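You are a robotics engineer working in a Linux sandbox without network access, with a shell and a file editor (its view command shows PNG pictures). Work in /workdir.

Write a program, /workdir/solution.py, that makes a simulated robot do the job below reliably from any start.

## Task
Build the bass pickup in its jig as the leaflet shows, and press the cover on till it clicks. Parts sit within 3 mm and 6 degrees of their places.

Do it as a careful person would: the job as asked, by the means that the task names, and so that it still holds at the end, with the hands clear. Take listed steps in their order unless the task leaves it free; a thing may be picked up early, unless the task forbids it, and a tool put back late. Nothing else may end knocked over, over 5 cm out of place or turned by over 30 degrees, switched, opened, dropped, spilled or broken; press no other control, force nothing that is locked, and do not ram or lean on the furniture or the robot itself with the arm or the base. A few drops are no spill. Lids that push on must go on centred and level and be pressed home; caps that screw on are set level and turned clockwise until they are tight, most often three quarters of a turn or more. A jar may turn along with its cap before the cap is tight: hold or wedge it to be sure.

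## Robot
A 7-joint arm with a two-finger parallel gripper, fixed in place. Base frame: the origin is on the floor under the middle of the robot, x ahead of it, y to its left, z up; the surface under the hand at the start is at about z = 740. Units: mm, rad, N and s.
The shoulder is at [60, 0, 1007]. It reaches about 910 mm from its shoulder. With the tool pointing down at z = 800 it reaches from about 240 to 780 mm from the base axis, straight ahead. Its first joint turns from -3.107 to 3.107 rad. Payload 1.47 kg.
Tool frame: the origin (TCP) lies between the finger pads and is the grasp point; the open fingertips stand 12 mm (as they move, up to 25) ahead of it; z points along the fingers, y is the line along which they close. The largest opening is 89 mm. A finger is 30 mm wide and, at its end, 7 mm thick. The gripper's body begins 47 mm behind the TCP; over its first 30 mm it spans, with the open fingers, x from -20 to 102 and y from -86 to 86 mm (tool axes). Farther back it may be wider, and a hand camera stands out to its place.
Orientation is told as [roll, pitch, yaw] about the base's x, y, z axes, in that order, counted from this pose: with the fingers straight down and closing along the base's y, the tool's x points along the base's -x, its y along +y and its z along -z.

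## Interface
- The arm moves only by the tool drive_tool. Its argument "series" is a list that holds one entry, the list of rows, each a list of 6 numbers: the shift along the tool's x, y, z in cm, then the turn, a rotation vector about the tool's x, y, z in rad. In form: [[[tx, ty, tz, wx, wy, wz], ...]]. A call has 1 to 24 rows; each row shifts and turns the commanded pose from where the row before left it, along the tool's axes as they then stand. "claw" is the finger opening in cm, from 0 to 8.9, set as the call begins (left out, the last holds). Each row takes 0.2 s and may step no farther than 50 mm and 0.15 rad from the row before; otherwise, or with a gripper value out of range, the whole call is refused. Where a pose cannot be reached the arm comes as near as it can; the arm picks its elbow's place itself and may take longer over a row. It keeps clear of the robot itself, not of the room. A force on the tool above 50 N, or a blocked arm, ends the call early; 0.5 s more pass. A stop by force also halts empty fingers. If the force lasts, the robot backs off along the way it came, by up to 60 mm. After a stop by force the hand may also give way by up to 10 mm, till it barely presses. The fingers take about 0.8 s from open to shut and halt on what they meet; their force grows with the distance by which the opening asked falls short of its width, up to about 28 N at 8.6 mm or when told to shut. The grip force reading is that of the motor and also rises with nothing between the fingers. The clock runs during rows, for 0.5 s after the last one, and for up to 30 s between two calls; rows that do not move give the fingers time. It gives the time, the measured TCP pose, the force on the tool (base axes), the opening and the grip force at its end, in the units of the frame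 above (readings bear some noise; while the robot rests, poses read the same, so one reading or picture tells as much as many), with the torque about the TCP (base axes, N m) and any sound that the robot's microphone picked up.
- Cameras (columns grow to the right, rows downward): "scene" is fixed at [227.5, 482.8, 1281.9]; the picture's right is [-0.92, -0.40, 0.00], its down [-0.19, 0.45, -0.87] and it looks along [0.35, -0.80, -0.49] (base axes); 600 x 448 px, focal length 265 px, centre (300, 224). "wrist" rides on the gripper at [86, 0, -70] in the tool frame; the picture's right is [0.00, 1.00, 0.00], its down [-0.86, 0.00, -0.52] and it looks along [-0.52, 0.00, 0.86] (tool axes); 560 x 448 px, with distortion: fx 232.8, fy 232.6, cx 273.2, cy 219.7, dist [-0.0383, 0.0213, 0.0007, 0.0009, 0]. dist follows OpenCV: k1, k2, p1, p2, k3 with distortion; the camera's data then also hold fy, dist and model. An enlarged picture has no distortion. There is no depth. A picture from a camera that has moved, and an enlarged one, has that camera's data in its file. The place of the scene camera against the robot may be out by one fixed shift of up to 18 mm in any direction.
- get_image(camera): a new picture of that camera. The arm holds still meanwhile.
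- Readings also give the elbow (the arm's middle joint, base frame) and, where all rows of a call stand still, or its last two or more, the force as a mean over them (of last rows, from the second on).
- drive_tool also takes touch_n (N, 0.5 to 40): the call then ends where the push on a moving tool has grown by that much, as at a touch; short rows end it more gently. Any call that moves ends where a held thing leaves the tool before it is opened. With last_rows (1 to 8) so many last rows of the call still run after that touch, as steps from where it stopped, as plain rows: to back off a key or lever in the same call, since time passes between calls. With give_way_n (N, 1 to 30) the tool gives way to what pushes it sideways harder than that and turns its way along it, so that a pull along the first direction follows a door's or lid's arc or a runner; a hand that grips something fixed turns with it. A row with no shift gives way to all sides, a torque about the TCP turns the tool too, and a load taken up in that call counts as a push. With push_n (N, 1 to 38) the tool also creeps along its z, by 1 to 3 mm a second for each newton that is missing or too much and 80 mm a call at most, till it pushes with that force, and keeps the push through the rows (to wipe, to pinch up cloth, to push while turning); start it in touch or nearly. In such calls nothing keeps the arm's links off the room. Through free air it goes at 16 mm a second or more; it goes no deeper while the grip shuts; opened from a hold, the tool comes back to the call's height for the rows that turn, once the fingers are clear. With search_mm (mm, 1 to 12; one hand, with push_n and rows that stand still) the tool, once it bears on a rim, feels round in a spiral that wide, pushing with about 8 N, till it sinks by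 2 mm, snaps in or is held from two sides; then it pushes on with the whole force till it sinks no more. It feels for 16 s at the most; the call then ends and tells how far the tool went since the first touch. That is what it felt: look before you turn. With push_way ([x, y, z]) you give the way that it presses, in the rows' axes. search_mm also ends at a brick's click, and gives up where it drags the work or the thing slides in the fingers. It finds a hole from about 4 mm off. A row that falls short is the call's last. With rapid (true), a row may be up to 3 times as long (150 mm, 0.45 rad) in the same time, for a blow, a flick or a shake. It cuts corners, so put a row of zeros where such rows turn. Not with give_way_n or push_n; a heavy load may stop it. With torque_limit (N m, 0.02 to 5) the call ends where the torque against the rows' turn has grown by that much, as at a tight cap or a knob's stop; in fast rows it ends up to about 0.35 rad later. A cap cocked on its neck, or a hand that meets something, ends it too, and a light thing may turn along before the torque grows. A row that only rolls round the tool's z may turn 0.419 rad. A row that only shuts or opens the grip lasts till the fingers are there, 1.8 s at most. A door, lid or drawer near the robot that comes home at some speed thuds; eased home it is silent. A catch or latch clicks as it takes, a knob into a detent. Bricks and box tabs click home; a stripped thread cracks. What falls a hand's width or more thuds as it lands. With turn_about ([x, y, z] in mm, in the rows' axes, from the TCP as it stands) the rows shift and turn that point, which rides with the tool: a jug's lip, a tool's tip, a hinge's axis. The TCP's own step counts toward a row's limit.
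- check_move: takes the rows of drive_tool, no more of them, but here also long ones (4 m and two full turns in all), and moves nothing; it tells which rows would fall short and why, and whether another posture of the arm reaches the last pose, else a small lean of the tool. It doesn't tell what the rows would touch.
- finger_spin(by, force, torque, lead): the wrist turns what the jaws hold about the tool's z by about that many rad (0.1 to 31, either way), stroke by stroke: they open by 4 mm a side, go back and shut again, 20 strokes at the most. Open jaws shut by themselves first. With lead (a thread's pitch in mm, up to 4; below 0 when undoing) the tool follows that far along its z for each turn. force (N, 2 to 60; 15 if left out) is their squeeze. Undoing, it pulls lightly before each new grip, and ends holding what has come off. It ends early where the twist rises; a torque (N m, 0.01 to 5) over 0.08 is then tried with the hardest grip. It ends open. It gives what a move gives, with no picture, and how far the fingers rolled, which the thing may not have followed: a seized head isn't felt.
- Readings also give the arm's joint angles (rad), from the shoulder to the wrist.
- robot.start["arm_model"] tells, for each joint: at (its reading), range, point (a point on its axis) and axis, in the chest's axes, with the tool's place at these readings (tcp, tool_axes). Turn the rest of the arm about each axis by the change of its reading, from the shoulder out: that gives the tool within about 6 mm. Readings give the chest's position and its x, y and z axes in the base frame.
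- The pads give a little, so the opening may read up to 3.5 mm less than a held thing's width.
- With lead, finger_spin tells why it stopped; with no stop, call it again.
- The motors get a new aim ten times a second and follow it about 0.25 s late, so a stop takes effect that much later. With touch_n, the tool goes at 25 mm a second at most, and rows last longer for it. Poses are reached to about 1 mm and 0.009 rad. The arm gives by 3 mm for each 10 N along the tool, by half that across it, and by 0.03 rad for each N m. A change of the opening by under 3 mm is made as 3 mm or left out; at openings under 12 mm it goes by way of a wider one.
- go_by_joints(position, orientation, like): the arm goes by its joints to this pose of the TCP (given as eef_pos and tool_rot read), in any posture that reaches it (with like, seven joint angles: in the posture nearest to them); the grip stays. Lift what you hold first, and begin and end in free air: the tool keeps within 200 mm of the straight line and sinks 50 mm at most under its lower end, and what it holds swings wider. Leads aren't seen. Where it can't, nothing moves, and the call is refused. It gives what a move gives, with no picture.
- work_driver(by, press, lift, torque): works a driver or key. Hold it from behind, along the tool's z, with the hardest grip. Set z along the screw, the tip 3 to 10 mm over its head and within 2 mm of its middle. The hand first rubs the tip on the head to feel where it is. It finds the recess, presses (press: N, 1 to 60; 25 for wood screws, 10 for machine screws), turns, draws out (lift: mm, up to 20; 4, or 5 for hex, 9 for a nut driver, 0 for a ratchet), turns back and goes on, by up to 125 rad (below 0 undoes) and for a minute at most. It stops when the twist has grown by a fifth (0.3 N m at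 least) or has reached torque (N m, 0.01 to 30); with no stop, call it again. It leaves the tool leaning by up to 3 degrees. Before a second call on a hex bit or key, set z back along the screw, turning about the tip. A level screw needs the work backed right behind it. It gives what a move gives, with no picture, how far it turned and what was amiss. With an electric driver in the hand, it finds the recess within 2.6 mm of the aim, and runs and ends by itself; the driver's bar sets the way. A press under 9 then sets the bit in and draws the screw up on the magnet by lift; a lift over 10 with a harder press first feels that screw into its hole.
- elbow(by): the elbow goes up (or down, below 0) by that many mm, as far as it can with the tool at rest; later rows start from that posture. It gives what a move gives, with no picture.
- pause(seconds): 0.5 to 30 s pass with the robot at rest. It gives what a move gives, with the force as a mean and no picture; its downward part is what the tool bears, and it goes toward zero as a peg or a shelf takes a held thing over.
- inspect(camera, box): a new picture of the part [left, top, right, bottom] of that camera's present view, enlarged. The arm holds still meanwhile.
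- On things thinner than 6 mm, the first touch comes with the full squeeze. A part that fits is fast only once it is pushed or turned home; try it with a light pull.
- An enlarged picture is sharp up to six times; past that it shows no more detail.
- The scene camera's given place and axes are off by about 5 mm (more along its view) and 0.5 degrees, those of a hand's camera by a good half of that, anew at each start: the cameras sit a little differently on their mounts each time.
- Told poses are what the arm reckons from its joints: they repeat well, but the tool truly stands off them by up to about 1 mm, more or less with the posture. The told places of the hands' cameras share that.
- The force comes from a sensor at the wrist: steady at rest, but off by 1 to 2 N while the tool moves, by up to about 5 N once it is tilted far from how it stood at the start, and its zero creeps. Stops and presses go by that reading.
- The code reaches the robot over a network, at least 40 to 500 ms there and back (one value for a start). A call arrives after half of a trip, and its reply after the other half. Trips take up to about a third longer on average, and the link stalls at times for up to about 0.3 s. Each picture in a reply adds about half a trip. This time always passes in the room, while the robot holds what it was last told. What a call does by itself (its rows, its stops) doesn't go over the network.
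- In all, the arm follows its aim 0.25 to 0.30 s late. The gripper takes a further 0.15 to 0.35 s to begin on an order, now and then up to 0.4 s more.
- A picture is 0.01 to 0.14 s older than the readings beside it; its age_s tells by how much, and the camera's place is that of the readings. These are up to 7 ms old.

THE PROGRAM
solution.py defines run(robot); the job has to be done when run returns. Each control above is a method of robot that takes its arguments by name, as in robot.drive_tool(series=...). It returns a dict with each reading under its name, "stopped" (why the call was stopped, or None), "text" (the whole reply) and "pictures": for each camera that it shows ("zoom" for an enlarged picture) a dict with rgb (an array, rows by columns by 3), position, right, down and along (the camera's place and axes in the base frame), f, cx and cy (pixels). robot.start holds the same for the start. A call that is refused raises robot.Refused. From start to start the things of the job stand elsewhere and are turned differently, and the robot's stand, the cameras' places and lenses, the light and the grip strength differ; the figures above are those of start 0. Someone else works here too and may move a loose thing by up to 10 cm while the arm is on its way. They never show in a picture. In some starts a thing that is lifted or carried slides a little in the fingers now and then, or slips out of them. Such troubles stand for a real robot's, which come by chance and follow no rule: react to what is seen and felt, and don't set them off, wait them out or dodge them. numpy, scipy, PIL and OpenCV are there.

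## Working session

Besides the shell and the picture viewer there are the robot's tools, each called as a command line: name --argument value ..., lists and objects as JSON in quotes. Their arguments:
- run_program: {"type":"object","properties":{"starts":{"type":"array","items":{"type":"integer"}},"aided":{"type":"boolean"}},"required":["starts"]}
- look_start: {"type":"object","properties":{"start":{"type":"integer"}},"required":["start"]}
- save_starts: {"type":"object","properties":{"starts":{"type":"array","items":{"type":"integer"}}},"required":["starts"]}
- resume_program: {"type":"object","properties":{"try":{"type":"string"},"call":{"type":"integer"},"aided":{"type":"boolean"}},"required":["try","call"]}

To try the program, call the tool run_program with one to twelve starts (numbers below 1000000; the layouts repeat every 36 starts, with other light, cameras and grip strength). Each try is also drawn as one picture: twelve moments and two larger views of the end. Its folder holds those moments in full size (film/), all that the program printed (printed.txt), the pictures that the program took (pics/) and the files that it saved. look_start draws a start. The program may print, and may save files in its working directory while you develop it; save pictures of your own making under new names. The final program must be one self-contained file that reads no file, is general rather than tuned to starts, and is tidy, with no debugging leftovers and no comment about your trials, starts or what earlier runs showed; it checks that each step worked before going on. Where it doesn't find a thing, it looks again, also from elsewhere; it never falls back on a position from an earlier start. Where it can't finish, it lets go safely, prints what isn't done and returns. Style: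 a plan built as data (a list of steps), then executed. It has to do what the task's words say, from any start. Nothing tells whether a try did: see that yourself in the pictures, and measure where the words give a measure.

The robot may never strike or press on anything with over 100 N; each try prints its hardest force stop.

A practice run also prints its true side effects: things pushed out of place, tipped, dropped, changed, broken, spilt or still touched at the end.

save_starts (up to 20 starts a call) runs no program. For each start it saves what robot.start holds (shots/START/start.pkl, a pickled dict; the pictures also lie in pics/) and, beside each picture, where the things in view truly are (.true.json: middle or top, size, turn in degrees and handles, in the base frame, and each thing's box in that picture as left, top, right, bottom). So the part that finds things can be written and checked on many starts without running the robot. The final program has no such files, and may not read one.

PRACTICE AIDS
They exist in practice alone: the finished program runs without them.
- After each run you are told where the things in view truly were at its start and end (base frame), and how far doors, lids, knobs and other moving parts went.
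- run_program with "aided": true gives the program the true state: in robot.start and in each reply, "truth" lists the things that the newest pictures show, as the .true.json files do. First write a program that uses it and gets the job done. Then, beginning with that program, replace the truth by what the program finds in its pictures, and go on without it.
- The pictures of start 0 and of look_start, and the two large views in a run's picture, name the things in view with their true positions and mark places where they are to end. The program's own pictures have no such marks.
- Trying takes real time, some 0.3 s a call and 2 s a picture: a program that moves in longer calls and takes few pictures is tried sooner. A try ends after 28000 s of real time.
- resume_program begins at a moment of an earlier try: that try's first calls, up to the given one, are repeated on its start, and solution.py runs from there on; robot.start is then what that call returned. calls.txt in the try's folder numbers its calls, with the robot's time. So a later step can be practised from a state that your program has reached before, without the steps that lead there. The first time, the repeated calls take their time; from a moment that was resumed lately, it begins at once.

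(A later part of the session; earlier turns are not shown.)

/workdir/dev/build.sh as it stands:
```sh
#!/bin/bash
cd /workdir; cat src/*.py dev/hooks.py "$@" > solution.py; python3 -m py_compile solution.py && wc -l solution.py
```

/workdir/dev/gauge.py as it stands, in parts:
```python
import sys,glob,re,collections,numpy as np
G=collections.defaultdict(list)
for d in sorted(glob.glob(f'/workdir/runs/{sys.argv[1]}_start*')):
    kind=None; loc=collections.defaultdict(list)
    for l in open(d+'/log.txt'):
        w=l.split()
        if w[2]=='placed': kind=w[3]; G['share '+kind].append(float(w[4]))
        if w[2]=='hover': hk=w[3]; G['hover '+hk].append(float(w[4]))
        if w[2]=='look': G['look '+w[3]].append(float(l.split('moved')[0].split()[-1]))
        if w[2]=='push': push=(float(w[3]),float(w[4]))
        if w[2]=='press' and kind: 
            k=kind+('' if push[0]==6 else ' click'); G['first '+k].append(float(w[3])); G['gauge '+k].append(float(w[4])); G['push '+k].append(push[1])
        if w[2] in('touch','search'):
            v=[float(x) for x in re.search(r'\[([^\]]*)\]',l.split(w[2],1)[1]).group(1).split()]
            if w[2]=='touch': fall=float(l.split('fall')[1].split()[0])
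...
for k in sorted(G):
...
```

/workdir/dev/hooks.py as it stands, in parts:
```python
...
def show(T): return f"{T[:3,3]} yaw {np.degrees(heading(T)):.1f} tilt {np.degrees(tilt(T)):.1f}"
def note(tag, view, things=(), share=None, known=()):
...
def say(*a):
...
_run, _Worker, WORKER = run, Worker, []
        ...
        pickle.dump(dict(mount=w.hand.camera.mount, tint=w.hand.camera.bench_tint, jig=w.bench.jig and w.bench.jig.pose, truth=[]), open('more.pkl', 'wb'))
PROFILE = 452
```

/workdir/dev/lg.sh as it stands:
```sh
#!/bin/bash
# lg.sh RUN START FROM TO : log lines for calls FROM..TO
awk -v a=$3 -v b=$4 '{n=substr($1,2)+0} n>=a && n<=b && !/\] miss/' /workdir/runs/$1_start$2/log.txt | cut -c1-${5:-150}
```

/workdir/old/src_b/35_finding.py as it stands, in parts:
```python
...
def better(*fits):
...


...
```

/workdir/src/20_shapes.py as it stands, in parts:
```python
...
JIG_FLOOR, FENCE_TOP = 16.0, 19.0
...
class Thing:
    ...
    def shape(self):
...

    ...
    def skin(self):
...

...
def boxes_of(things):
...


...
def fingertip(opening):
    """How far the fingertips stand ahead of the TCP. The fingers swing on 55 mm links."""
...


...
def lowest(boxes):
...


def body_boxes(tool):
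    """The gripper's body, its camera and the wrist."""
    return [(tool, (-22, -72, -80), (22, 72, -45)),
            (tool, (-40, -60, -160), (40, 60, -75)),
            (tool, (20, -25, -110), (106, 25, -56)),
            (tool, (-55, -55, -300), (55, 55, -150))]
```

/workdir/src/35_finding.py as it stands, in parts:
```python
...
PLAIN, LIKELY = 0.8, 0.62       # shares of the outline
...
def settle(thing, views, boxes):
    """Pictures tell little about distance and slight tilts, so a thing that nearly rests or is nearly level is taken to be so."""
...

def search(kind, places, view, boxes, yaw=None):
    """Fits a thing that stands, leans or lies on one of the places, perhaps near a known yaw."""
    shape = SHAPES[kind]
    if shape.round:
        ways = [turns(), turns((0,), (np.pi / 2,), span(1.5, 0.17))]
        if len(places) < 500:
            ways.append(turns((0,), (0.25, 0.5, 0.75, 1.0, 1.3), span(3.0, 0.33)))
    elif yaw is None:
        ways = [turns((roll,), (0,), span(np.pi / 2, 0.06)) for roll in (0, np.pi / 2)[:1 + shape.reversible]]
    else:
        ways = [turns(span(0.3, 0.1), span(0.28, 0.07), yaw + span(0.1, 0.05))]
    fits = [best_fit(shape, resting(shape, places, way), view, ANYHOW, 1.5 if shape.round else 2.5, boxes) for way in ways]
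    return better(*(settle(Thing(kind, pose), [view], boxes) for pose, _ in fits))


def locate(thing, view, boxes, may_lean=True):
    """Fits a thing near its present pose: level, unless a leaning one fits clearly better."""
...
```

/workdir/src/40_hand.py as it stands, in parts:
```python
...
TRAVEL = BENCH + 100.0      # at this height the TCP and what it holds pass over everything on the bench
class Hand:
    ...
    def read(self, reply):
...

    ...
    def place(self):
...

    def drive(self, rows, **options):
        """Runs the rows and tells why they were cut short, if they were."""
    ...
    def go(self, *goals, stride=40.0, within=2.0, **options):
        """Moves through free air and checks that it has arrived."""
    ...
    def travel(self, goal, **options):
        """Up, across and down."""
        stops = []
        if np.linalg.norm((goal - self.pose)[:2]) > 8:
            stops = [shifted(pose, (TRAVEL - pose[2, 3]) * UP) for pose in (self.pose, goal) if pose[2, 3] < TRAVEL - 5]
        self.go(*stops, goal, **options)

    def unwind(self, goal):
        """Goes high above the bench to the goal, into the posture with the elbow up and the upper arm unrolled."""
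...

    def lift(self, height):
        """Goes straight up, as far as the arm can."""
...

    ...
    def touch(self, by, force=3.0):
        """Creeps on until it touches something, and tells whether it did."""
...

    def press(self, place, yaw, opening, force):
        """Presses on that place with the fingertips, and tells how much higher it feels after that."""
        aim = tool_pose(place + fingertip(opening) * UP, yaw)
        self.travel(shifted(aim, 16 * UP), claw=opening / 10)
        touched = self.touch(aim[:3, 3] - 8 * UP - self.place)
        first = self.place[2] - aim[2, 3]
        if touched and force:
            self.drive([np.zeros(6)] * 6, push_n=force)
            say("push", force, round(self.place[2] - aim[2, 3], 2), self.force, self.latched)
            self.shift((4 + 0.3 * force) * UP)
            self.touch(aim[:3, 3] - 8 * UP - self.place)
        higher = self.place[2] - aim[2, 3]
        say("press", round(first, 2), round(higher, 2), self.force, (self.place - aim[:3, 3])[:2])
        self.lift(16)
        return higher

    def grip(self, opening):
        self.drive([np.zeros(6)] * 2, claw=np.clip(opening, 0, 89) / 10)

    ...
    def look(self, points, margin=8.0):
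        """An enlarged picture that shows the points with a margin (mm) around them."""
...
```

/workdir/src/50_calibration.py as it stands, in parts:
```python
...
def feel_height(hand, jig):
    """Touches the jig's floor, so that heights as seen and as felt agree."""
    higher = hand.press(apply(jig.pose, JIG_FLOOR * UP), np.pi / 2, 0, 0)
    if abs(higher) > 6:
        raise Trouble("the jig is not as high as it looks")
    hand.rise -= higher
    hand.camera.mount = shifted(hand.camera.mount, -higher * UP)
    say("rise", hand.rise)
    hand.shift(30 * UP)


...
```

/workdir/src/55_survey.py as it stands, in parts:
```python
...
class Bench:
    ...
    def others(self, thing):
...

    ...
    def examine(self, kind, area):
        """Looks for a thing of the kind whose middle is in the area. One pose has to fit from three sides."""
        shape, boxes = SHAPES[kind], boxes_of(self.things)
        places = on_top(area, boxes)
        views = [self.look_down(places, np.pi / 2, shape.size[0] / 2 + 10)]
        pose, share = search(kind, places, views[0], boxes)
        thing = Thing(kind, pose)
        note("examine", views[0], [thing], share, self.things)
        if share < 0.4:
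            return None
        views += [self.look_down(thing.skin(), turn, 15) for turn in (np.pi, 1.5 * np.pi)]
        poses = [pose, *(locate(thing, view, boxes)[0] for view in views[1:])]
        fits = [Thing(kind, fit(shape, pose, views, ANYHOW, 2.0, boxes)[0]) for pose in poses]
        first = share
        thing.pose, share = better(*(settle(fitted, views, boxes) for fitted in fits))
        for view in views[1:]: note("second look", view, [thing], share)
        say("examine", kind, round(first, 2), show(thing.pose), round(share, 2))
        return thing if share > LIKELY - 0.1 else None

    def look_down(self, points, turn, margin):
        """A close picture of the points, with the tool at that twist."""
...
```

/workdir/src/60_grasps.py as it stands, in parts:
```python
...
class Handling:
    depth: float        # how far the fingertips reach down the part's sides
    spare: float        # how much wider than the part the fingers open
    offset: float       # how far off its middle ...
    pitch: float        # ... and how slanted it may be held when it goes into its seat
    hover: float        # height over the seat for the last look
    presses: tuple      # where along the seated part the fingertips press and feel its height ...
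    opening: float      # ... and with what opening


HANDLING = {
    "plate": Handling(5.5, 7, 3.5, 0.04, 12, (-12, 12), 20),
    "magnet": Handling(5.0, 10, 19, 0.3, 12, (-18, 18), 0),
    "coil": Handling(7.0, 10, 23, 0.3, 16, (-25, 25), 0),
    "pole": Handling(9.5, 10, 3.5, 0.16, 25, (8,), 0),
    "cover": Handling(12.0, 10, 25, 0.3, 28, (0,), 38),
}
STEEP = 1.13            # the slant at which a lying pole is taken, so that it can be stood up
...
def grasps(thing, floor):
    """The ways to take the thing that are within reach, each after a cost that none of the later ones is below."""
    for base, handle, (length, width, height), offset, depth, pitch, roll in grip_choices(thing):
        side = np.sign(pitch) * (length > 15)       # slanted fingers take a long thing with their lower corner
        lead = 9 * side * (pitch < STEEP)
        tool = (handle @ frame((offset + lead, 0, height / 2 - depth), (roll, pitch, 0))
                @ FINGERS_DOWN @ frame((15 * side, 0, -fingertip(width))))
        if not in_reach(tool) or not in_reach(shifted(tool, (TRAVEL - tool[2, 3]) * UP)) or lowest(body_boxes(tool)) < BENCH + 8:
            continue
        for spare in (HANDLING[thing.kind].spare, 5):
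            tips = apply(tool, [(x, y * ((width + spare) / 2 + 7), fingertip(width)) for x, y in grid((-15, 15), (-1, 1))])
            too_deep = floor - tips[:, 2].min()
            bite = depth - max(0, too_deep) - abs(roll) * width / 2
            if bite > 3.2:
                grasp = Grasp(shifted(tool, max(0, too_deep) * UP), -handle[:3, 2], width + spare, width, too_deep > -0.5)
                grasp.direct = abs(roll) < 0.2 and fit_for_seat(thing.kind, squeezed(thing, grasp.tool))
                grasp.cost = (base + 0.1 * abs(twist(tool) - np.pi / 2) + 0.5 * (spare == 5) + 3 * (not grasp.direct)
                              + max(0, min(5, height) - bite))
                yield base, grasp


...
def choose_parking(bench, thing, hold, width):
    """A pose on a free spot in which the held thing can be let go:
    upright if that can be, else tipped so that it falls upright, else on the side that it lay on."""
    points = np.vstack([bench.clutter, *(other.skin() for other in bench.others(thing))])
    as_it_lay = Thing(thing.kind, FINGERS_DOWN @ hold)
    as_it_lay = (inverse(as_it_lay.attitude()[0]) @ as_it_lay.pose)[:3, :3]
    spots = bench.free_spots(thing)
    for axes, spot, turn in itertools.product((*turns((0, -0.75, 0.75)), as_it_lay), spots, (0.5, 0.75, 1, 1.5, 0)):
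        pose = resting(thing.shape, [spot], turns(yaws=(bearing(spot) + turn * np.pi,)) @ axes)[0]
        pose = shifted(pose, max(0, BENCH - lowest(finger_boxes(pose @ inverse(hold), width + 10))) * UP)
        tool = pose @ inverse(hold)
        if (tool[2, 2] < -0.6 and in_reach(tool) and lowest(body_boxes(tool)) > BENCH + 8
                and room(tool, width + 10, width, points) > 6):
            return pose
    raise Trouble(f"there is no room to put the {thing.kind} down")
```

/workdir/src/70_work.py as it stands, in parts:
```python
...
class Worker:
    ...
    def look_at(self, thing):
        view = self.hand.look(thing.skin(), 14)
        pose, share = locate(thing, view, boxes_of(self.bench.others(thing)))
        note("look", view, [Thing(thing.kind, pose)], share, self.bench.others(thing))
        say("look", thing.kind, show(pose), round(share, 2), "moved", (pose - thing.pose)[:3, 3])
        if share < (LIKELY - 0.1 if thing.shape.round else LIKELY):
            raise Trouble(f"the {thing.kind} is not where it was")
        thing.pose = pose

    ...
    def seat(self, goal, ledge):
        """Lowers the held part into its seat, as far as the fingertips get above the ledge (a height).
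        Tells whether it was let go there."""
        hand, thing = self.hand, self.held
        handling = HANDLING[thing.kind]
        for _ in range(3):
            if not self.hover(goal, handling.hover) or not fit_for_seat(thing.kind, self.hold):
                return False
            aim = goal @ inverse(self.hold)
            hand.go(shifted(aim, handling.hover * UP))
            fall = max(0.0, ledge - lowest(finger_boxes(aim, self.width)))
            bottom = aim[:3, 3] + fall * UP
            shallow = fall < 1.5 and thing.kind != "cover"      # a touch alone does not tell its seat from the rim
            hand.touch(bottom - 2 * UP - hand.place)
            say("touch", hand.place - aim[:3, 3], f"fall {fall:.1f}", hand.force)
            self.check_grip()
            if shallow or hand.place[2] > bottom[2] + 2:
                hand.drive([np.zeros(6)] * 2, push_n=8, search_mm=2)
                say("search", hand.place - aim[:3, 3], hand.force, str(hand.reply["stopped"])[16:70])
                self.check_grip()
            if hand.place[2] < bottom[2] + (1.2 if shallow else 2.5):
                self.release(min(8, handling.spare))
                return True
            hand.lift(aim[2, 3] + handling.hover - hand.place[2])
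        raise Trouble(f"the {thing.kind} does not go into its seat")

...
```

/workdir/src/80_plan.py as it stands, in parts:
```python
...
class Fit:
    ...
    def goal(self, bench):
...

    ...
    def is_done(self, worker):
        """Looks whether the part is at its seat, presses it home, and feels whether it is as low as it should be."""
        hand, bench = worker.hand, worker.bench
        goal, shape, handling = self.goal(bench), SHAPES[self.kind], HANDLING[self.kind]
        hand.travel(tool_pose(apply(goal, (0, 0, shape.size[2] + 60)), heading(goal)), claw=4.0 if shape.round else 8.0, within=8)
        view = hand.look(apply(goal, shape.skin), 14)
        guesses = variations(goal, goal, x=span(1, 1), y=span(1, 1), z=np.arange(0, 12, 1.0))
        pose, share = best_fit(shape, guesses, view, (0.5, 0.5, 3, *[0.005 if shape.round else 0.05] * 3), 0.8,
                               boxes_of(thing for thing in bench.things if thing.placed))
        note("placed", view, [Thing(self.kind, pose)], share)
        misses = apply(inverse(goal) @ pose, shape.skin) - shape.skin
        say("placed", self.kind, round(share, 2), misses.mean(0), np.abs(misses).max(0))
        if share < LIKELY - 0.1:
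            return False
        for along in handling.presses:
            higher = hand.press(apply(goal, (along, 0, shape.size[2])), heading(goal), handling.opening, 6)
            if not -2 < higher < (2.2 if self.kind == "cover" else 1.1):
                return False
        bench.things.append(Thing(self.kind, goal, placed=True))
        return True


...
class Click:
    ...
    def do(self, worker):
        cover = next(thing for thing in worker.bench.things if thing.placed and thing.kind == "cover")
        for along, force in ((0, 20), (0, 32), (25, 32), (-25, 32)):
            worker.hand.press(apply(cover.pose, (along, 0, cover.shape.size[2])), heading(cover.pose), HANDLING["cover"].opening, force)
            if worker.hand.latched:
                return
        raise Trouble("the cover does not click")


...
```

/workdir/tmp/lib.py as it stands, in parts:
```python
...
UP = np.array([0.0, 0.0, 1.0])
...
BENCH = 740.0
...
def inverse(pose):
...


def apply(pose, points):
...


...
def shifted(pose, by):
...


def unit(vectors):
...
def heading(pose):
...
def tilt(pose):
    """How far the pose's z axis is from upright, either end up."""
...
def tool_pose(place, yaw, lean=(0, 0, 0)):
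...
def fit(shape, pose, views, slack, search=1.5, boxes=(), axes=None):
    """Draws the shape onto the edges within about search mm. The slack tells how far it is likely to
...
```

```bash
cd /workdir && dev/lg.sh 018 71 50 330 170 | grep -v "press\|push\|grip" | head -80
```

```text
[51 p21] look plate [ 627.2 -159.4  749.3] yaw 78.0 tilt 14.7 0.92 moved [0.4 0.4 0.1]
[53 p21] down cost 3.0 lean 15 twist 1.6 open 34 floor False [ 0.1 -0.3  0.8] [-0.3  0.2  0.3]
[58 p22] hover plate 0.91 slid [ 0.1  0.2 -0.2] [ 3.   0.4 -3.9]
[60 p22] park plate [440. 220. 740.] yaw 120.1 tilt 0.0 [0.9 0.3 0.7] [-0.3  0.1  0.7]
[64 p23] look plate [440.8 220.6 740. ] yaw 120.2 tilt 0.1 0.73 moved [0.8 0.6 0. ]
[66 p23] down cost 0.0 lean 0 twist 1.6 open 61 floor True [ 0.7  0.6 -1.2] [-0.4  0.2  0.7]
[70 p24] hover plate 0.8 slid [ 0.1  0.  -0.8] [ 0.8  6.1 -2.4]
[72 p24] touch [ 0.1 -0.6  3.8] fall 0.5 [-0.1  0.7 -0.4]
[73 p24] search [0.4 0.1 0.9] [-2.2  0.2  7.5] 
[78 p25] placed plate 0.84 [ 0.2 -0.3  0.4] [0.4 0.7 0.6]
[92 p26] look magnet [706.4 221.  740. ] yaw 16.4 tilt 0.0 0.92 moved [ 0.  -0.1 -0. ]
[94 p26] down cost 0.2 lean 0 twist 3.1 open 22 floor False [-0.3 -0.5  0.6] [0.  0.1 0. ]
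[98 p27] hover magnet 0.65 slid [-0.2 -0.  -0.1] [ 0.7  5.8 -0.8]
[100 p27] touch [ 0.1 -0.5  0.7] fall 0.0 [-0.2  0.2  0.4]
[101 p27] search [ 0.5 -1.  -0. ] [-1.7  0.7  7.5] 
[106 p28] placed magnet 0.76 [-1.1 -0.2  0.5] [1.1 0.2 0.7]
[120 p29] look coil [435.8 -26.7 740. ] yaw 167.6 tilt 0.1 0.83 moved [-0.8  0.6  0. ]
[122 p29] down cost 0.1 lean 0 twist 3.0 open 32 floor False [-0.1  0.2 -0.6] [-0.2  0.3  0.3]
[126 p30] hover coil 0.85 slid [ 0.6 -0.  -1. ] [1.3 2.5 5.2]
[128 p30] touch [-0.1  0.1  3.9] fall 0.0 [ 0.   1.6 -0.8]
[129 p30] search [0.1 0.1 2. ] [-0.8  3.3  7.2] 
[133 p31] hover coil 0.84 slid [ 0.2 -0.  -0.2] [0.4 3.8 0.8]
[135 p31] touch [0.1 0.2 2.3] fall 0.0 [-0.3  0.2  0.2]
[136 p31] search [-0.2  0.   2.3] [-0.4  1.3  7.2] 
[141 p32] hover coil 0.88 slid [-0.  0.  0.] [1.  0.1 0.2]
[143 p32] touch [0.2 0.2 2.3] fall 0.0 [-0.1  0.3  0.4]
[144 p32] search [0.1 0.1 2.2] [-0.2  1.7  7.3] 
[146 p32] TROUBLE far coil onto its pins the coil does not go into its seat
[148 p33] hover coil 0.88 slid [-0. -0.  0.] [-2.   0.7 -1.1]
[151 p33] park coil [460. -40. 740.] yaw 84.3 tilt 0.0 [ 0.4 -1.7  2.1] [-0.5 -0.2  0.2]
[156 p34] placed coil 0.22 [-1.1 -1.3  8.4] [1.2 1.6 9.1]
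[190 p50] survey jig(647,49,0) stand(609,234,0) cover(739,-68,0) rest(608,-160,0) coil(460,-42,0) coil(823,-167,0) pole(376,112,0) pole(683,174,0) pole(713,269,0) pole(56
[193 p51] look coil [459.9 -41.5 740. ] yaw 84.1 tilt 0.1 0.73 moved [0.2 0.8 0. ]
[195 p51] down cost 0.0 lean 0 twist 1.6 open 32 floor False [-0.2  0.2  0.1] [-0.2  0.4  0.1]
[199 p52] hover coil 0.83 slid [ 0.3  0.  -0.8] [ 2.5  2.3 10.3]
[201 p52] touch [-0.5 -0.6 14.9] fall 0.0 [-0.3  0.2  0.3]
[202 p52] search [-4.1 -0.8  1.5] [-0.7  0.3  6.5] : it sank and bears again, or is held from two sides; 
[205 p53] hover coil 0.84 slid [ 0.1  0.  -0.1] [ 1.9 -1.8 -2.6]
[207 p53] touch [ 0.5  0.1 13. ] fall 0.0 [-0.3  0.2  0.1]
[208 p53] search [-0.1 -1.8 12.9] [-0.2  0.1  7.3] 
[212 p54] hover coil 0.83 slid [ 0.  0. -0.] [ 1.4  0.8 -0.9]
[214 p54] touch [ 0.5 -0.  13. ] fall 0.0 [-0.2  0.3  0.4]
[215 p54] search [-1.1  1.4  1.8] [-0.8 -0.6  5.8] : it sank and bears again, or is held from two sides; 
[216 p54] TROUBLE far coil onto its pins the coil does not go into its seat
[218 p55] hover coil 0.88 slid [-0. -0.  0.] [ 0.2  0.3 -0.6]
[220 p55] park coil [460. -40. 740.] yaw 84.3 tilt 0.0 [ 0.6 -0.2  1.3] [0.2 0.3 0.4]
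[225 p56] placed coil 0.22 [-0.9  1.   6.2] [1.1 1.4 6.3]
[259 p72] survey jig(647,49,0) stand(608,234,0) cover(739,-68,0) rest(608,-158,0) coil(461,-40,0) coil(823,-168,0) pole(376,112,0) pole(523,-162,0) pole(541,299,0) pole(5
[262 p73] look coil [461. -39. 740.] yaw 84.6 tilt 0.1 0.65 moved [0.2 0.9 0. ]
[264 p73] down cost 0.0 lean 0 twist 1.6 open 32 floor False [ 1.2 -0.8  0.2] [-0.2  0.4  0.1]
[268 p74] hover coil 0.89 slid [ 0.5 -0.  -1.2] [0.8 0.2 6.2]
[270 p74] touch [ 0.1 -0.3 14.4] fall 0.0 [-0.1  0.5  0.3]
[271 p74] search [-1.2  2.2  3.2] [-0.7 -0.4  5.8] : it sank and bears again, or is held from two sides; 
[274 p75] hover coil 0.88 slid [ 0.3  0.  -0.3] [0.1 3.2 0. ]
[276 p75] touch [ 0.4 -0.2 14.8] fall 0.0 [-0.3  0.3  0.6]
[277 p75] search [-0.7  1.9  3.3] [-0.8 -0.3  5.9] : it sank and bears again, or is held from two sides; 
[280 p76] hover coil 0.9 slid [ 0.1  0.  -0.1] [1.2 2.4 0.2]
[282 p76] touch [ 0.6 -0.  14.9] fall 0.0 [-0.4  0.6  0.6]
[283 p76] search [-0.2  1.2  3.4] [-0.7  0.4  4.6] : it sank and bears again, or is held from two sides; 
[284 p76] TROUBLE far coil onto its pins the coil does not go into its seat
[286 p77] hover coil 0.87 slid [ 0.1  0.  -0. ] [-0.3  0.3 -0.3]
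[289 p77] park coil [460. -40. 740.] yaw 84.3 tilt 0.0 [-0.2 -0.1  1.7] [0.  0.4 0.6]
[294 p78] placed coil 0.2 [-0.  -1.1  0.9] [0.  1.3 1. ]
```

```bash
cd /workdir && dev/lg.sh 018 71 0 50 170; dev/lg.sh 018 71 294 420 170 | grep -v "push\|grip\|examine" | head -50; awk '$1==47||$1==72||$1==100||$1==128||$1==201||$1==270' runs/018_start71/joints.txt | cut -c1-200; grep -h "calibration\|rise" runs/018_start*/log.txt | cut -c1-150
```

```text
[45 p20] calibration [ 2.5  3.5 -1.4 -0.5  0.1  0.6  2.9  0.8 -1.8] [0.5 0.2 0.2 0.3 0.5]
[47 p20] press -0.26 -0.26 [0.  0.3 0.5] [0.3 0.1]
[48 p20] rise 0.25863986500212377
[49 p20] survey jig(647,49,0) stand(608,235,0) cover(739,-69,0) plate(627,-160,15) coil(437,-27,0) coil(823,-167,0) magnet(706,221,0) pole(376,111,0) pole(562,25,0) pole(
[294 p78] placed coil 0.2 [-0.  -1.1  0.9] [0.  1.3 1. ]
[372 p115] survey jig(647,49,0) stand(608,235,0) cover(739,-68,0) rest(608,-158,0) coil(460,-40,0) coil(823,-167,0) pole(376,111,0) pole(562,25,0) pole(586,-47,0) pole(68
[375 p116] look coil [459.8 -40.  740. ] yaw 84.3 tilt 0.1 0.74 moved [ 0.2 -0.4  0. ]
[377 p116] down cost 0.0 lean 0 twist 1.6 open 32 floor False [-0.   0.3  0.6] [-0.4  0.3  0.3]
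[381 p117] hover coil 0.8 slid [ 0.3  0.  -0.7] [1.6 1.5 5.4]
[383 p117] touch [0.1 0.3 1.4] fall 0.0 [-0.3  0.5  0.9]
[384 p117] search [1.3 0.5 0.3] [-1.9  0.   7.7] 
[389 p118] placed coil 0.88 [ 0.1 -1.1  0.5] [0.2 1.3 0.7]
[394 p118] press -0.1 -0.1 [-0.5  0.6  0.8] [ 0.4 -0.3]
[400 p118] press -0.2 -0.3 [-0.4  0.3  1.5] [ 0.5 -0.4]
[403 p119] look coil [ 823.3 -166.5  740. ] yaw 13.4 tilt 0.1 0.86 moved [-0.1  0.5  0. ]
[405 p119] down cost 2.1 lean 16 twist 0.5 open 32 floor False [-0.5 -0.4  1.5] [-0.4  0.3  0.2]
[406 p119] down cost 2.1 lean 16 twist 0.5 open 32 floor False [ 0.6 -0.5 -0.8] [-0.3  0.4  0.2]
[410 p120] hover coil 0.91 slid [ 0.3 -0.  -0.5] [-2.1  4.3  4.7]
[412 p120] touch [ 0.  -0.4  8.1] fall 8.5 [-0.6  0.6  0.5]
[416 p121] placed coil 0.83 [-0.5 -1.2  1. ] [0.6 1.3 1.6]
47 drive_tool [647.4, 49.0, 780.1] [0.0, -0.002, 1.576] [-0.578, 0.838, 0.82, 1.679, -0.726, 0.956, 2.084] 0.0 [0.0, 0.3, 0.5]
72 drive_tool [647.2, 48.3, 781.2] [-0.002, -0.007, 1.573] [-0.545, 0.803, 0.766, 1.688, -0.663, 0.927, 2.051] 53.9 [-0.1, 0.7, -0.4]
100 drive_tool [647.2, 48.4, 787.4] [0.0, -0.007, 1.567] [-0.497, 0.761, 0.703, 1.689, -0.59, 0.915, 2.016] 11.9 [-0.2, 0.2, 0.4]
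128 drive_tool [658.8, 49.7, 799.1] [0.0, -0.004, 1.566] [-2.332, -0.923, 2.168, 1.602, 0.845, 1.086, 1.176] 22.0 [0.0, 1.6, -0.8]
201 drive_tool [658.4, 48.7, 811.1] [-0.005, 0.005, 1.555] [-0.555, 0.803, 0.822, 1.621, -0.675, 1.018, 2.068] 22.0 [-0.3, 0.2, 0.3]
270 drive_tool [659.0, 48.4, 810.3] [0.0, -0.003, 1.565] [-2.44, -0.798, 2.34, 1.614, 0.653, 1.014, 1.271] 22.0 [-0.1, 0.5, 0.3]
[45 p20] calibration [ 1.7  0.9 -2.8 -1.3 -0.3  0.7  0.1 -1.8 -1.8] [0.3 0.5 0.2 0.3 0.6]
[48 p20] rise -0.6413601349978535
[46 p20] calibration [ 0.2  3.6  4.3  1.2  1.2 -1.2  2.7  0.9 -1.5] [0.3 0.3 0.6 0.5 0.6]
[49 p20] rise 0.45863986500216924
[45 p20] calibration [ 1.1  2.2  5.2  0.8 -1.7 -0.9  0.6 -0.9 -1.5] [0.7 0.5 0.5 0.7 0.6]
[48 p20] rise -0.041360134997830755
[46 p20] calibration [ 1.9  1.9 -0.4  1.2 -0.7 -0.5  0.2 -1.2 -1.6] [0.3 0.6 0.4 0.5 0.4]
[49 p20] rise -0.041360134997830755
[46 p20] calibration [-0.6  0.2 -3.1  1.   0.4 -0.8 -0.3  0.1 -1.6] [0.3 0.3 0.5 0.5 0.5]
[49 p20] rise 0.45863986500216924
[45 p20] calibration [ 1.4  3.2  2.8  1.4 -0.  -1.4  0.3  1.  -1.3] [0.6 0.4 0.3 0.6 0.4]
[48 p20] rise -0.041360134997830755
[46 p20] calibration [-4.1 -0.1 -1.6  0.1  0.3 -1.6  0.3  3.  -1.4] [0.3 0.3 0.4 0.6 0.8]
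[49 p20] rise 0.05863986500219198
[45 p20] calibration [ 2.5  3.5 -1.4 -0.5  0.1  0.6  2.9  0.8 -1.8] [0.5 0.2 0.2 0.3 0.5]
[48 p20] rise 0.25863986500212377
```

```bash
cd /workdir && cat > dev/posture.py <<'EOF'
import sys,glob,re,numpy as np
np.set_printoptions(precision=2,suppress=True,linewidth=170)
for d in sorted(glob.glob(f'/workdir/runs/{sys.argv[1]}_start*')):
    J={}
    for l in open(d+'/joints.txt'):
        g=[eval(x) for x in re.findall(r'\[[^\]]*\]',l)]; J[int(l.split()[0])]=(np.array(g[0]),np.array(g[2]))
    out=[]
    for l in open(d+'/log.txt'):
        w=l.split(); n=int(w[0][1:])
        if w[2]=='placed': kind=w[3]
        if w[2]=='press' and n in J:
            q=J[n][1]; out.append(f"{'F' if q[1]<0 else ''}{q[2]:.1f}:{float(w[3]):+.1f}")
    print(d[-2:],' '.join(out))
EOF
python dev/posture.py 018; awk '$1>=116 && $1<=128' runs/018_start71/joints.txt | cut -c1-150
```

```text
48 0.7:+0.6 0.7:+0.1 0.7:+0.3 0.6:-0.4 0.6:-0.4 0.5:+0.0 0.5:+0.0 0.5:-0.1 0.5:+0.0 0.4:+0.0 0.4:+0.2 0.4:+0.3 0.4:+0.0 0.3:+0.0 0.3:+0.1 0.3:+0.1 0.2:+0.2 0.2:+1.0 0.2:+1.2 0.2:+1.4
55 0.4:-0.5 0.5:-0.4 0.5:-0.0 0.4:-0.7 0.4:-0.6 0.3:-0.3 0.3:-0.3 0.3:-0.3 0.3:-0.2 0.2:-0.2 0.2:-0.2 0.2:-0.2 0.2:-0.3 0.1:-0.2 0.1:-0.1 0.1:-0.2 F2.4:+1.7 F2.4:+1.7 1.0:+0.2 0.9:+1.2 0.9:+1.2
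57 0.6:+0.0 0.4:+0.1 0.4:+0.1 0.3:-0.5 0.3:-0.3 0.2:-0.1 0.3:-0.3 0.2:+0.0 0.2:-0.2 0.2:-0.2 0.2:+0.0 0.2:+0.1 0.2:+0.2 0.1:-0.1 -0.0:+0.0 -0.1:-0.1 1.0:+0.2 0.9:+1.1 0.9:+1.2
61 0.6:+0.0 0.5:+0.1 0.5:-0.0 0.4:-0.5 0.4:-0.4 0.3:-0.3 0.3:-0.2 0.2:-0.1 0.2:-0.2 0.1:+0.2 0.1:+0.2 0.1:+0.2 0.1:-0.1 0.2:+0.2 0.9:-0.2 0.9:+0.1 0.5:+0.0 0.5:+1.2 0.5:+1.1
62 0.6:-0.5 0.8:+0.1 0.8:+0.1 0.8:-0.4 0.8:-0.4 0.7:-0.1 0.7:+0.1 0.6:+0.2 0.6:+0.3 0.6:+0.4 0.5:+0.2 0.5:+0.1 0.5:+0.1 0.5:+0.3 0.5:+0.3 0.4:+0.2 F2.1:+0.3 F2.1:+1.5 F2.1:+1.4
65 0.3:+0.0 0.3:+0.3 0.3:+0.1 0.2:-0.5 0.2:-0.3 0.1:-0.2 0.1:-0.1 0.0:+0.1 0.0:+0.0 -0.0:+0.0 -0.0:+0.1 -0.0:+0.2 -0.0:-0.1 -0.1:+0.0 -0.1:+0.2 -0.1:-0.1 -0.1:+0.2 -0.2:+1.1 -0.2:+1.1
67 0.3:-0.1 0.4:+0.4 0.3:+0.2 0.3:-0.1 0.3:-0.1 0.2:+0.1 0.2:+0.0 0.1:+0.1 0.1:+0.1 0.0:+0.4 0.0:+0.4 0.0:+0.3 0.0:+0.0 -0.0:+0.4 0.0:+0.4 0.0:+0.1 0.8:+0.1 0.7:+1.2 0.7:+1.3
71 0.8:-0.3 0.7:-0.1 0.7:+0.1 0.6:-0.5 0.6:-0.3 0.8:-0.1 0.7:-0.2 0.8:-0.1 0.7:+0.0 0.7:+0.1 0.7:-0.1 0.7:+0.1 0.7:+0.1 0.7:-0.0 0.6:+0.2 0.6:+0.3 0.7:-0.0 0.7:+1.1 0.6:+1.1 0.6:+1.3
116 drive_tool [646.9, 66.6, 791.7] [0.0, 0.0, 1.566] [-0.403, 0.724, 0.627, 1.688, -0.518, 0.901, 2.009] 0.0 [-0.4, 0.4, 0.1]
117 drive_tool [647.0, 66.9, 789.5] [0.0, 0.0, 1.566] [-0.4, 0.728, 0.621, 1.686, -0.52, 0.897, 2.011] 0.0 [-0.3, 0.2, 0.5]
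118 drive_tool [647.1, 66.3, 805.6] [0.0, 0.0, 1.566] [-0.408, 0.698, 0.634, 1.684, -0.497, 0.925, 1.997] 0.0 [-0.3, 0.3, -0.2]
119 drive_tool [436.4, -27.6, 815.9] [0.0, -0.003, 2.93] [-1.283, -0.075, 1.22, 2.564, 0.126, 0.611, 0.045] 31.9 [-0.4, 0.2, 0.1]
121 drive_tool [436.7, -27.0, 791.2] [0.0, -0.003, 2.92] [-1.29, 0.129, 1.192, 2.574, -0.234, 0.536, 0.323] 31.9 [-0.3, 0.2, 0.3]
122 drive_tool [435.8, -26.5, 770.2] [0.0, -0.003, 2.92] [-1.157, 0.229, 1.03, 2.571, -0.421, 0.492, 0.457] 31.9 [-0.2, 0.3, 0.3]
123 drive_tool [435.7, -26.5, 770.2] [0.0, -0.003, 2.92] [-1.157, 0.229, 1.03, 2.571, -0.421, 0.492, 0.457] 22.0 [-0.3, 0.3, 0.3]
124 drive_tool [435.5, -26.9, 794.4] [0.0, -0.003, 2.92] [-1.356, 0.112, 1.26, 2.578, -0.206, 0.543, 0.302] 22.0 [-0.2, 0.2, -0.8]
125 drive_tool [658.1, 49.9, 812.9] [-0.002, -0.002, 1.574] [-2.323, -0.899, 2.154, 1.602, 0.822, 1.103, 1.18] 22.0 [-0.4, 0.3, -0.5]
127 drive_tool [659.3, 50.2, 811.8] [0.0, -0.002, 1.566] [-2.327, -0.904, 2.155, 1.595, 0.826, 1.105, 1.189] 22.0 [-0.3, 0.2, -0.7]
128 drive_tool [658.8, 49.7, 799.1] [0.0, -0.004, 1.566] [-2.332, -0.923, 2.168, 1.602, 0.845, 1.086, 1.176] 22.0 [0.0, 1.6, -0.8]
```

```bash
cd /workdir && cp -r src old/src_c && cat > tmp/e.py <<'EOF'
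import sys; sys.path.insert(0,'/workdir')
from dev.sub import sub
sub('src/20_shapes.py','(tool, (-40, -60, -160), (40, 60, -75)),','(tool, (-56, -60, -160), (40, 60, -75)),')
sub('src/60_grasps.py','lowest(body_boxes(tool)) < BENCH + 8','lowest(body_boxes(tool)) < BENCH + 3')
sub('src/60_grasps.py','lowest(body_boxes(tool)) > BENCH + 8','lowest(body_boxes(tool)) > BENCH + 3')
sub('src/35_finding.py','''def search(kind, places''','''def agreement(thing, views, boxes):
    """How well the thing fits the views on average, allowing for the arm's small error in each."""
    return np.mean([fit(thing.shape, thing.pose, [view], (1, 1, 1, 0.01, 0.01, 0.01), 0.8, boxes)[1] for view in views])


def search(kind, places''')
sub('src/55_survey.py','''        first = share
        thing.pose, share = better(*(settle(fitted, views, boxes) for fitted in fits))
        for view in views[1:]: note("second look", view, [thing], share)
        say("examine", kind, round(first, 2), show(thing.pose), round(share, 2))
        return thing if share > LIKELY - 0.1 else None
''','''        thing.pose, share = better(*(settle(fitted, views, boxes) for fitted in fits))
        note("second look", views[1], [thing], share)
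        note("second look", views[2], [thing], share)
        say("examine", kind, show(thing.pose), round(share, 2), round(agreement(thing, views, boxes), 2))
        return thing if share > 0 and agreement(thing, views, boxes) > 0.45 else None
''')
sub('src/40_hand.py','''        """Up, across and down."""
        stops = []
        if np.linalg.norm((goal - self.pose)[:2]) > 8:
            stops = [shifted(pose, (TRAVEL - pose[2, 3]) * UP) for pose in (self.pose, goal) if pose[2, 3] < TRAVEL - 5]
        self.go(*stops, goal, **options)
''','''        """Up, across and down. The arm's readings shift with its posture, so it keeps to one kind of posture."""
        stops = []
        if np.linalg.norm((goal - self.pose)[:2]) > 8:
            stops = [shifted(pose, (TRAVEL - pose[2, 3]) * UP) for pose in (self.pose, goal) if pose[2, 3] < TRAVEL - 5]
        self.go(*stops, goal, **options)
        if abs(self.reply["joint angles"][2]) > 1.2 and tilt(goal) < 0.4:
            say("unwind", self.reply["joint angles"])
            self.unwind(shifted(goal, max(0, BENCH + 200 - goal[2, 3]) * UP))
            self.go(goal, **options)
            say("unwound", self.reply["joint angles"])
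''')
s=open('src/40_hand.py').read()
a=s.index('    def press(self'); b=s.index('    def grip(self')
s=s[:a]+'''    def feel(self, place, yaw, opening, push=0):
        """Touches that place with the fingertips, tells how much higher it is, and may then push on it."""
        aim = tool_pose(place + fingertip(opening) * UP, yaw)
        self.travel(shifted(aim, 16 * UP), claw=opening / 10)
        touched = self.touch(aim[:3, 3] - 8 * UP - self.place)
        higher = self.place[2] - aim[2, 3]
        say("press", round(higher, 2), self.force, (self.place - aim[:3, 3])[:2])
        if touched and push:
            self.drive([np.zeros(6)] * 6, push_n=push)
            say("push", push, round(self.place[2] - aim[2, 3], 2), self.force, self.latched)
        self.lift(aim[2, 3] + max(16, higher + 8) - self.place[2])
        return higher

'''+s[b:]
open('src/40_hand.py','w').write(s)
sub('src/50_calibration.py','hand.press(apply(jig.pose, JIG_FLOOR * UP), np.pi / 2, 0, 0)','hand.feel(apply(jig.pose, JIG_FLOOR * UP), np.pi / 2, 0)')
sub('src/60_grasps.py','''    presses: tuple      # where along the seated part the fingertips press and feel its height ...
''','''    play: float         # how much too high it may feel in its seat
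    touches: tuple      # where along the seated part the fingertips feel its height ...
''')
sub('src/60_grasps.py','''    "plate": Handling(5.5, 7, 3.5, 0.04, 12, (-12, 12), 20),
    "magnet": Handling(5.0, 10, 19, 0.3, 12, (-18, 18), 0),
    "coil": Handling(7.0, 10, 23, 0.3, 16, (-25, 25), 0),
    "pole": Handling(9.5, 10, 3.5, 0.16, 25, (8,), 0),
    "cover": Handling(12.0, 10, 25, 0.3, 28, (0,), 38),
''','''    "plate": Handling(5.5, 7, 3.5, 0.04, 12, 1.2, (-12, 12), 20),
    "magnet": Handling(5.0, 10, 19, 0.3, 12, 0.9, (-18, 18), 0),
    "coil": Handling(7.0, 10, 23, 0.3, 16, 2.0, (-25, 25), 0),
    "pole": Handling(9.5, 10, 3.5, 0.16, 25, 2.2, (8,), 0),
    "cover": Handling(12.0, 10, 25, 0.3, 28, 2.4, (0,), 38),
''')
sub('src/70_work.py','''        view = self.hand.look(thing.skin(), 14)
        pose, share = locate(thing, view, boxes_of(self.bench.others(thing)))
''','''        view, boxes = self.hand.look(thing.skin(), 14), boxes_of(self.bench.others(thing))
        pose, share = locate(thing, view, boxes)
        if share > 0:
            share = max(share, agreement(Thing(thing.kind, pose), [view], boxes))
''')
sub('src/70_work.py','if hand.place[2] < bottom[2] + (1.2 if shallow else 2.5):','if hand.place[2] < bottom[2] + handling.play + 0.6:')
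sub('src/80_plan.py','''        """Looks whether the part is at its seat, presses it home, and feels whether it is as low as it should be."""''',
 '''        """Looks whether the part is at its seat, and feels whether it is as low as it should be, if need be after a push."""''')
sub('src/80_plan.py','''        for along in handling.presses:
            higher = hand.press(apply(goal, (along, 0, shape.size[2])), heading(goal), handling.opening, 6)
            if not -2 < higher < (2.2 if self.kind == "cover" else 1.1):
                return False
''','''        for along in handling.touches:
            spot = apply(goal, (along, 0, shape.size[2])), heading(goal), handling.opening
            if not any(-2 < hand.feel(*spot, push) < handling.play for push in (0, 7, 0)):
                return False
''')
sub('src/80_plan.py','worker.hand.press(','worker.hand.feel(')
sub('src/80_plan.py','((0, 20), (0, 32), (25, 32), (-25, 32))','((0, 24), (0, 34), (25, 34), (-25, 34))')
sub('dev/hooks.py','PROFILE = 452','PROFILE = -1')
EOF
python tmp/e.py && dev/build.sh && python dev/gauge.py 018 | grep "touch\|search\|click"; grep -h " push [23]" runs/018_start*/log.txt | cut -c1-80
```

```text
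1500 solution.py
first cover click      n= 10 [1.08 1.08 1.1  1.18 1.28 1.38 1.38]
gauge cover click      n= 10 [-0.32 -0.28 -0.22 -0.07  0.06  1.13  1.18]
push cover click       n= 10 [-1.22 -0.86 -0.32 -0.22 -0.12  0.03  0.08]
search coil            n= 17 [-0.3  -0.22  0.2   1.5   2.3   5.3  12.9 ]
search cover           n=  5 [1.1  1.22 1.7  2.6  2.8  2.8  2.8 ]
search magnet          n=  8 [-3.2  -2.22 -0.32 -0.3   0.    0.06  0.1 ]
search plate           n=  8 [0.1  0.14 0.2  0.3  0.4  0.59 0.7 ]
search pole            n=  1 [-0.2 -0.2 -0.2 -0.2 -0.2 -0.2 -0.2]
search pole deep       n=  1 [-0.4 -0.4 -0.4 -0.4 -0.4 -0.4 -0.4]
touch coil             n= 17 [-0.1  -0.02  0.6   2.3  13.   14.9  14.9 ]
touch coil deep        n=  8 [-0.4  -0.37 -0.15 -0.1   0.02  0.1   0.1 ]
touch cover            n= 11 [ 1.4   1.45  1.55  1.9   3.   17.65 17.9 ]
touch magnet           n=  8 [-1.1  -0.78 -0.2   0.    0.15  0.56  0.7 ]
touch plate            n=  8 [0.1  0.14 0.28 0.45 1.38 3.23 3.3 ]
touch pole             n=  1 [-0.2 -0.2 -0.2 -0.2 -0.2 -0.2 -0.2]
touch pole deep        n= 63 [-0.5  -0.49 -0.2  -0.1   0.    0.2  12.9 ]
[360 p64] push 20 -0.02 [-5.6 -0.5 16.5] False
[366 p64] push 32 -0.32 [-9.8 -0.8 26.2] True
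[769 p227] push 20 -1.22 [-4.1 -0.7 16.2] True
[535 p139] push 20 -0.22 [-5.  -0.1 15.7] True
[433 p91] push 20 -0.32 [-4.8 -0.8 15.8] True
[460 p106] push 20 -0.12 [-4.5  2.2 16.6] True
[383 p75] push 20 -0.42 [-5.2  1.3 15.9] True
[537 p126] push 20 -0.22 [-5.4 -1.2 16.5] True
[651 p166] push 20 -0.12 [-4.8 -0.5 16.4] False
[657 p166] push 32 0.08 [-8.6 -1.2 24.8] True
```

```bash
cd /workdir && cat > dev/inject.py <<'EOF'

# ---- practice only: lets carried parts fall, to try the recovery
_hover, DROPS = _Worker.hover, dict(n=0, rng=None)
CHANCE = dict(plate=0.25, magnet=0.4, coil=0.3, pole=0.16, cover=0.35)
def hover(self, goal, height):
    hand = self.hand
    if DROPS['rng'] is None: DROPS['rng'] = np.random.default_rng(int(hand.robot.start['pictures']['wrist']['rgb'].sum()) % 100000)
    rng, end = DROPS['rng'], shifted(goal, height * UP) @ inverse(self.hold)
    if np.linalg.norm((end - hand.pose)[:2, 3]) > 40 and DROPS['n'] < 3 and tilt(end) < 0.3 and rng.random() < CHANCE[self.held.kind]:
        DROPS['n'] += 1
        way = (hand.place - end[:3, 3]) * (1, 1, 0)
        stop = shifted(end, unit(way) * min(np.linalg.norm(way), rng.uniform(0, 110)) + (TRAVEL - end[2, 3]) * UP)
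        hand.travel(stop, stride=25)
        say('INJECT', self.held.kind, hand.place, 'jig', self.bench.jig.centre)
        hand.drive([np.r_[-unit(way) @ hand.pose[:3, :3] * 0.8, 0, 0, 0]] * 4, claw=min(8.9, hand.opening / 10 + 0.8))
        hand.grip(0)
    return _hover(self, goal, height)
_Worker.hover = hover
EOF
dev/build.sh dev/inject.py
```

```text
1518 solution.py
```

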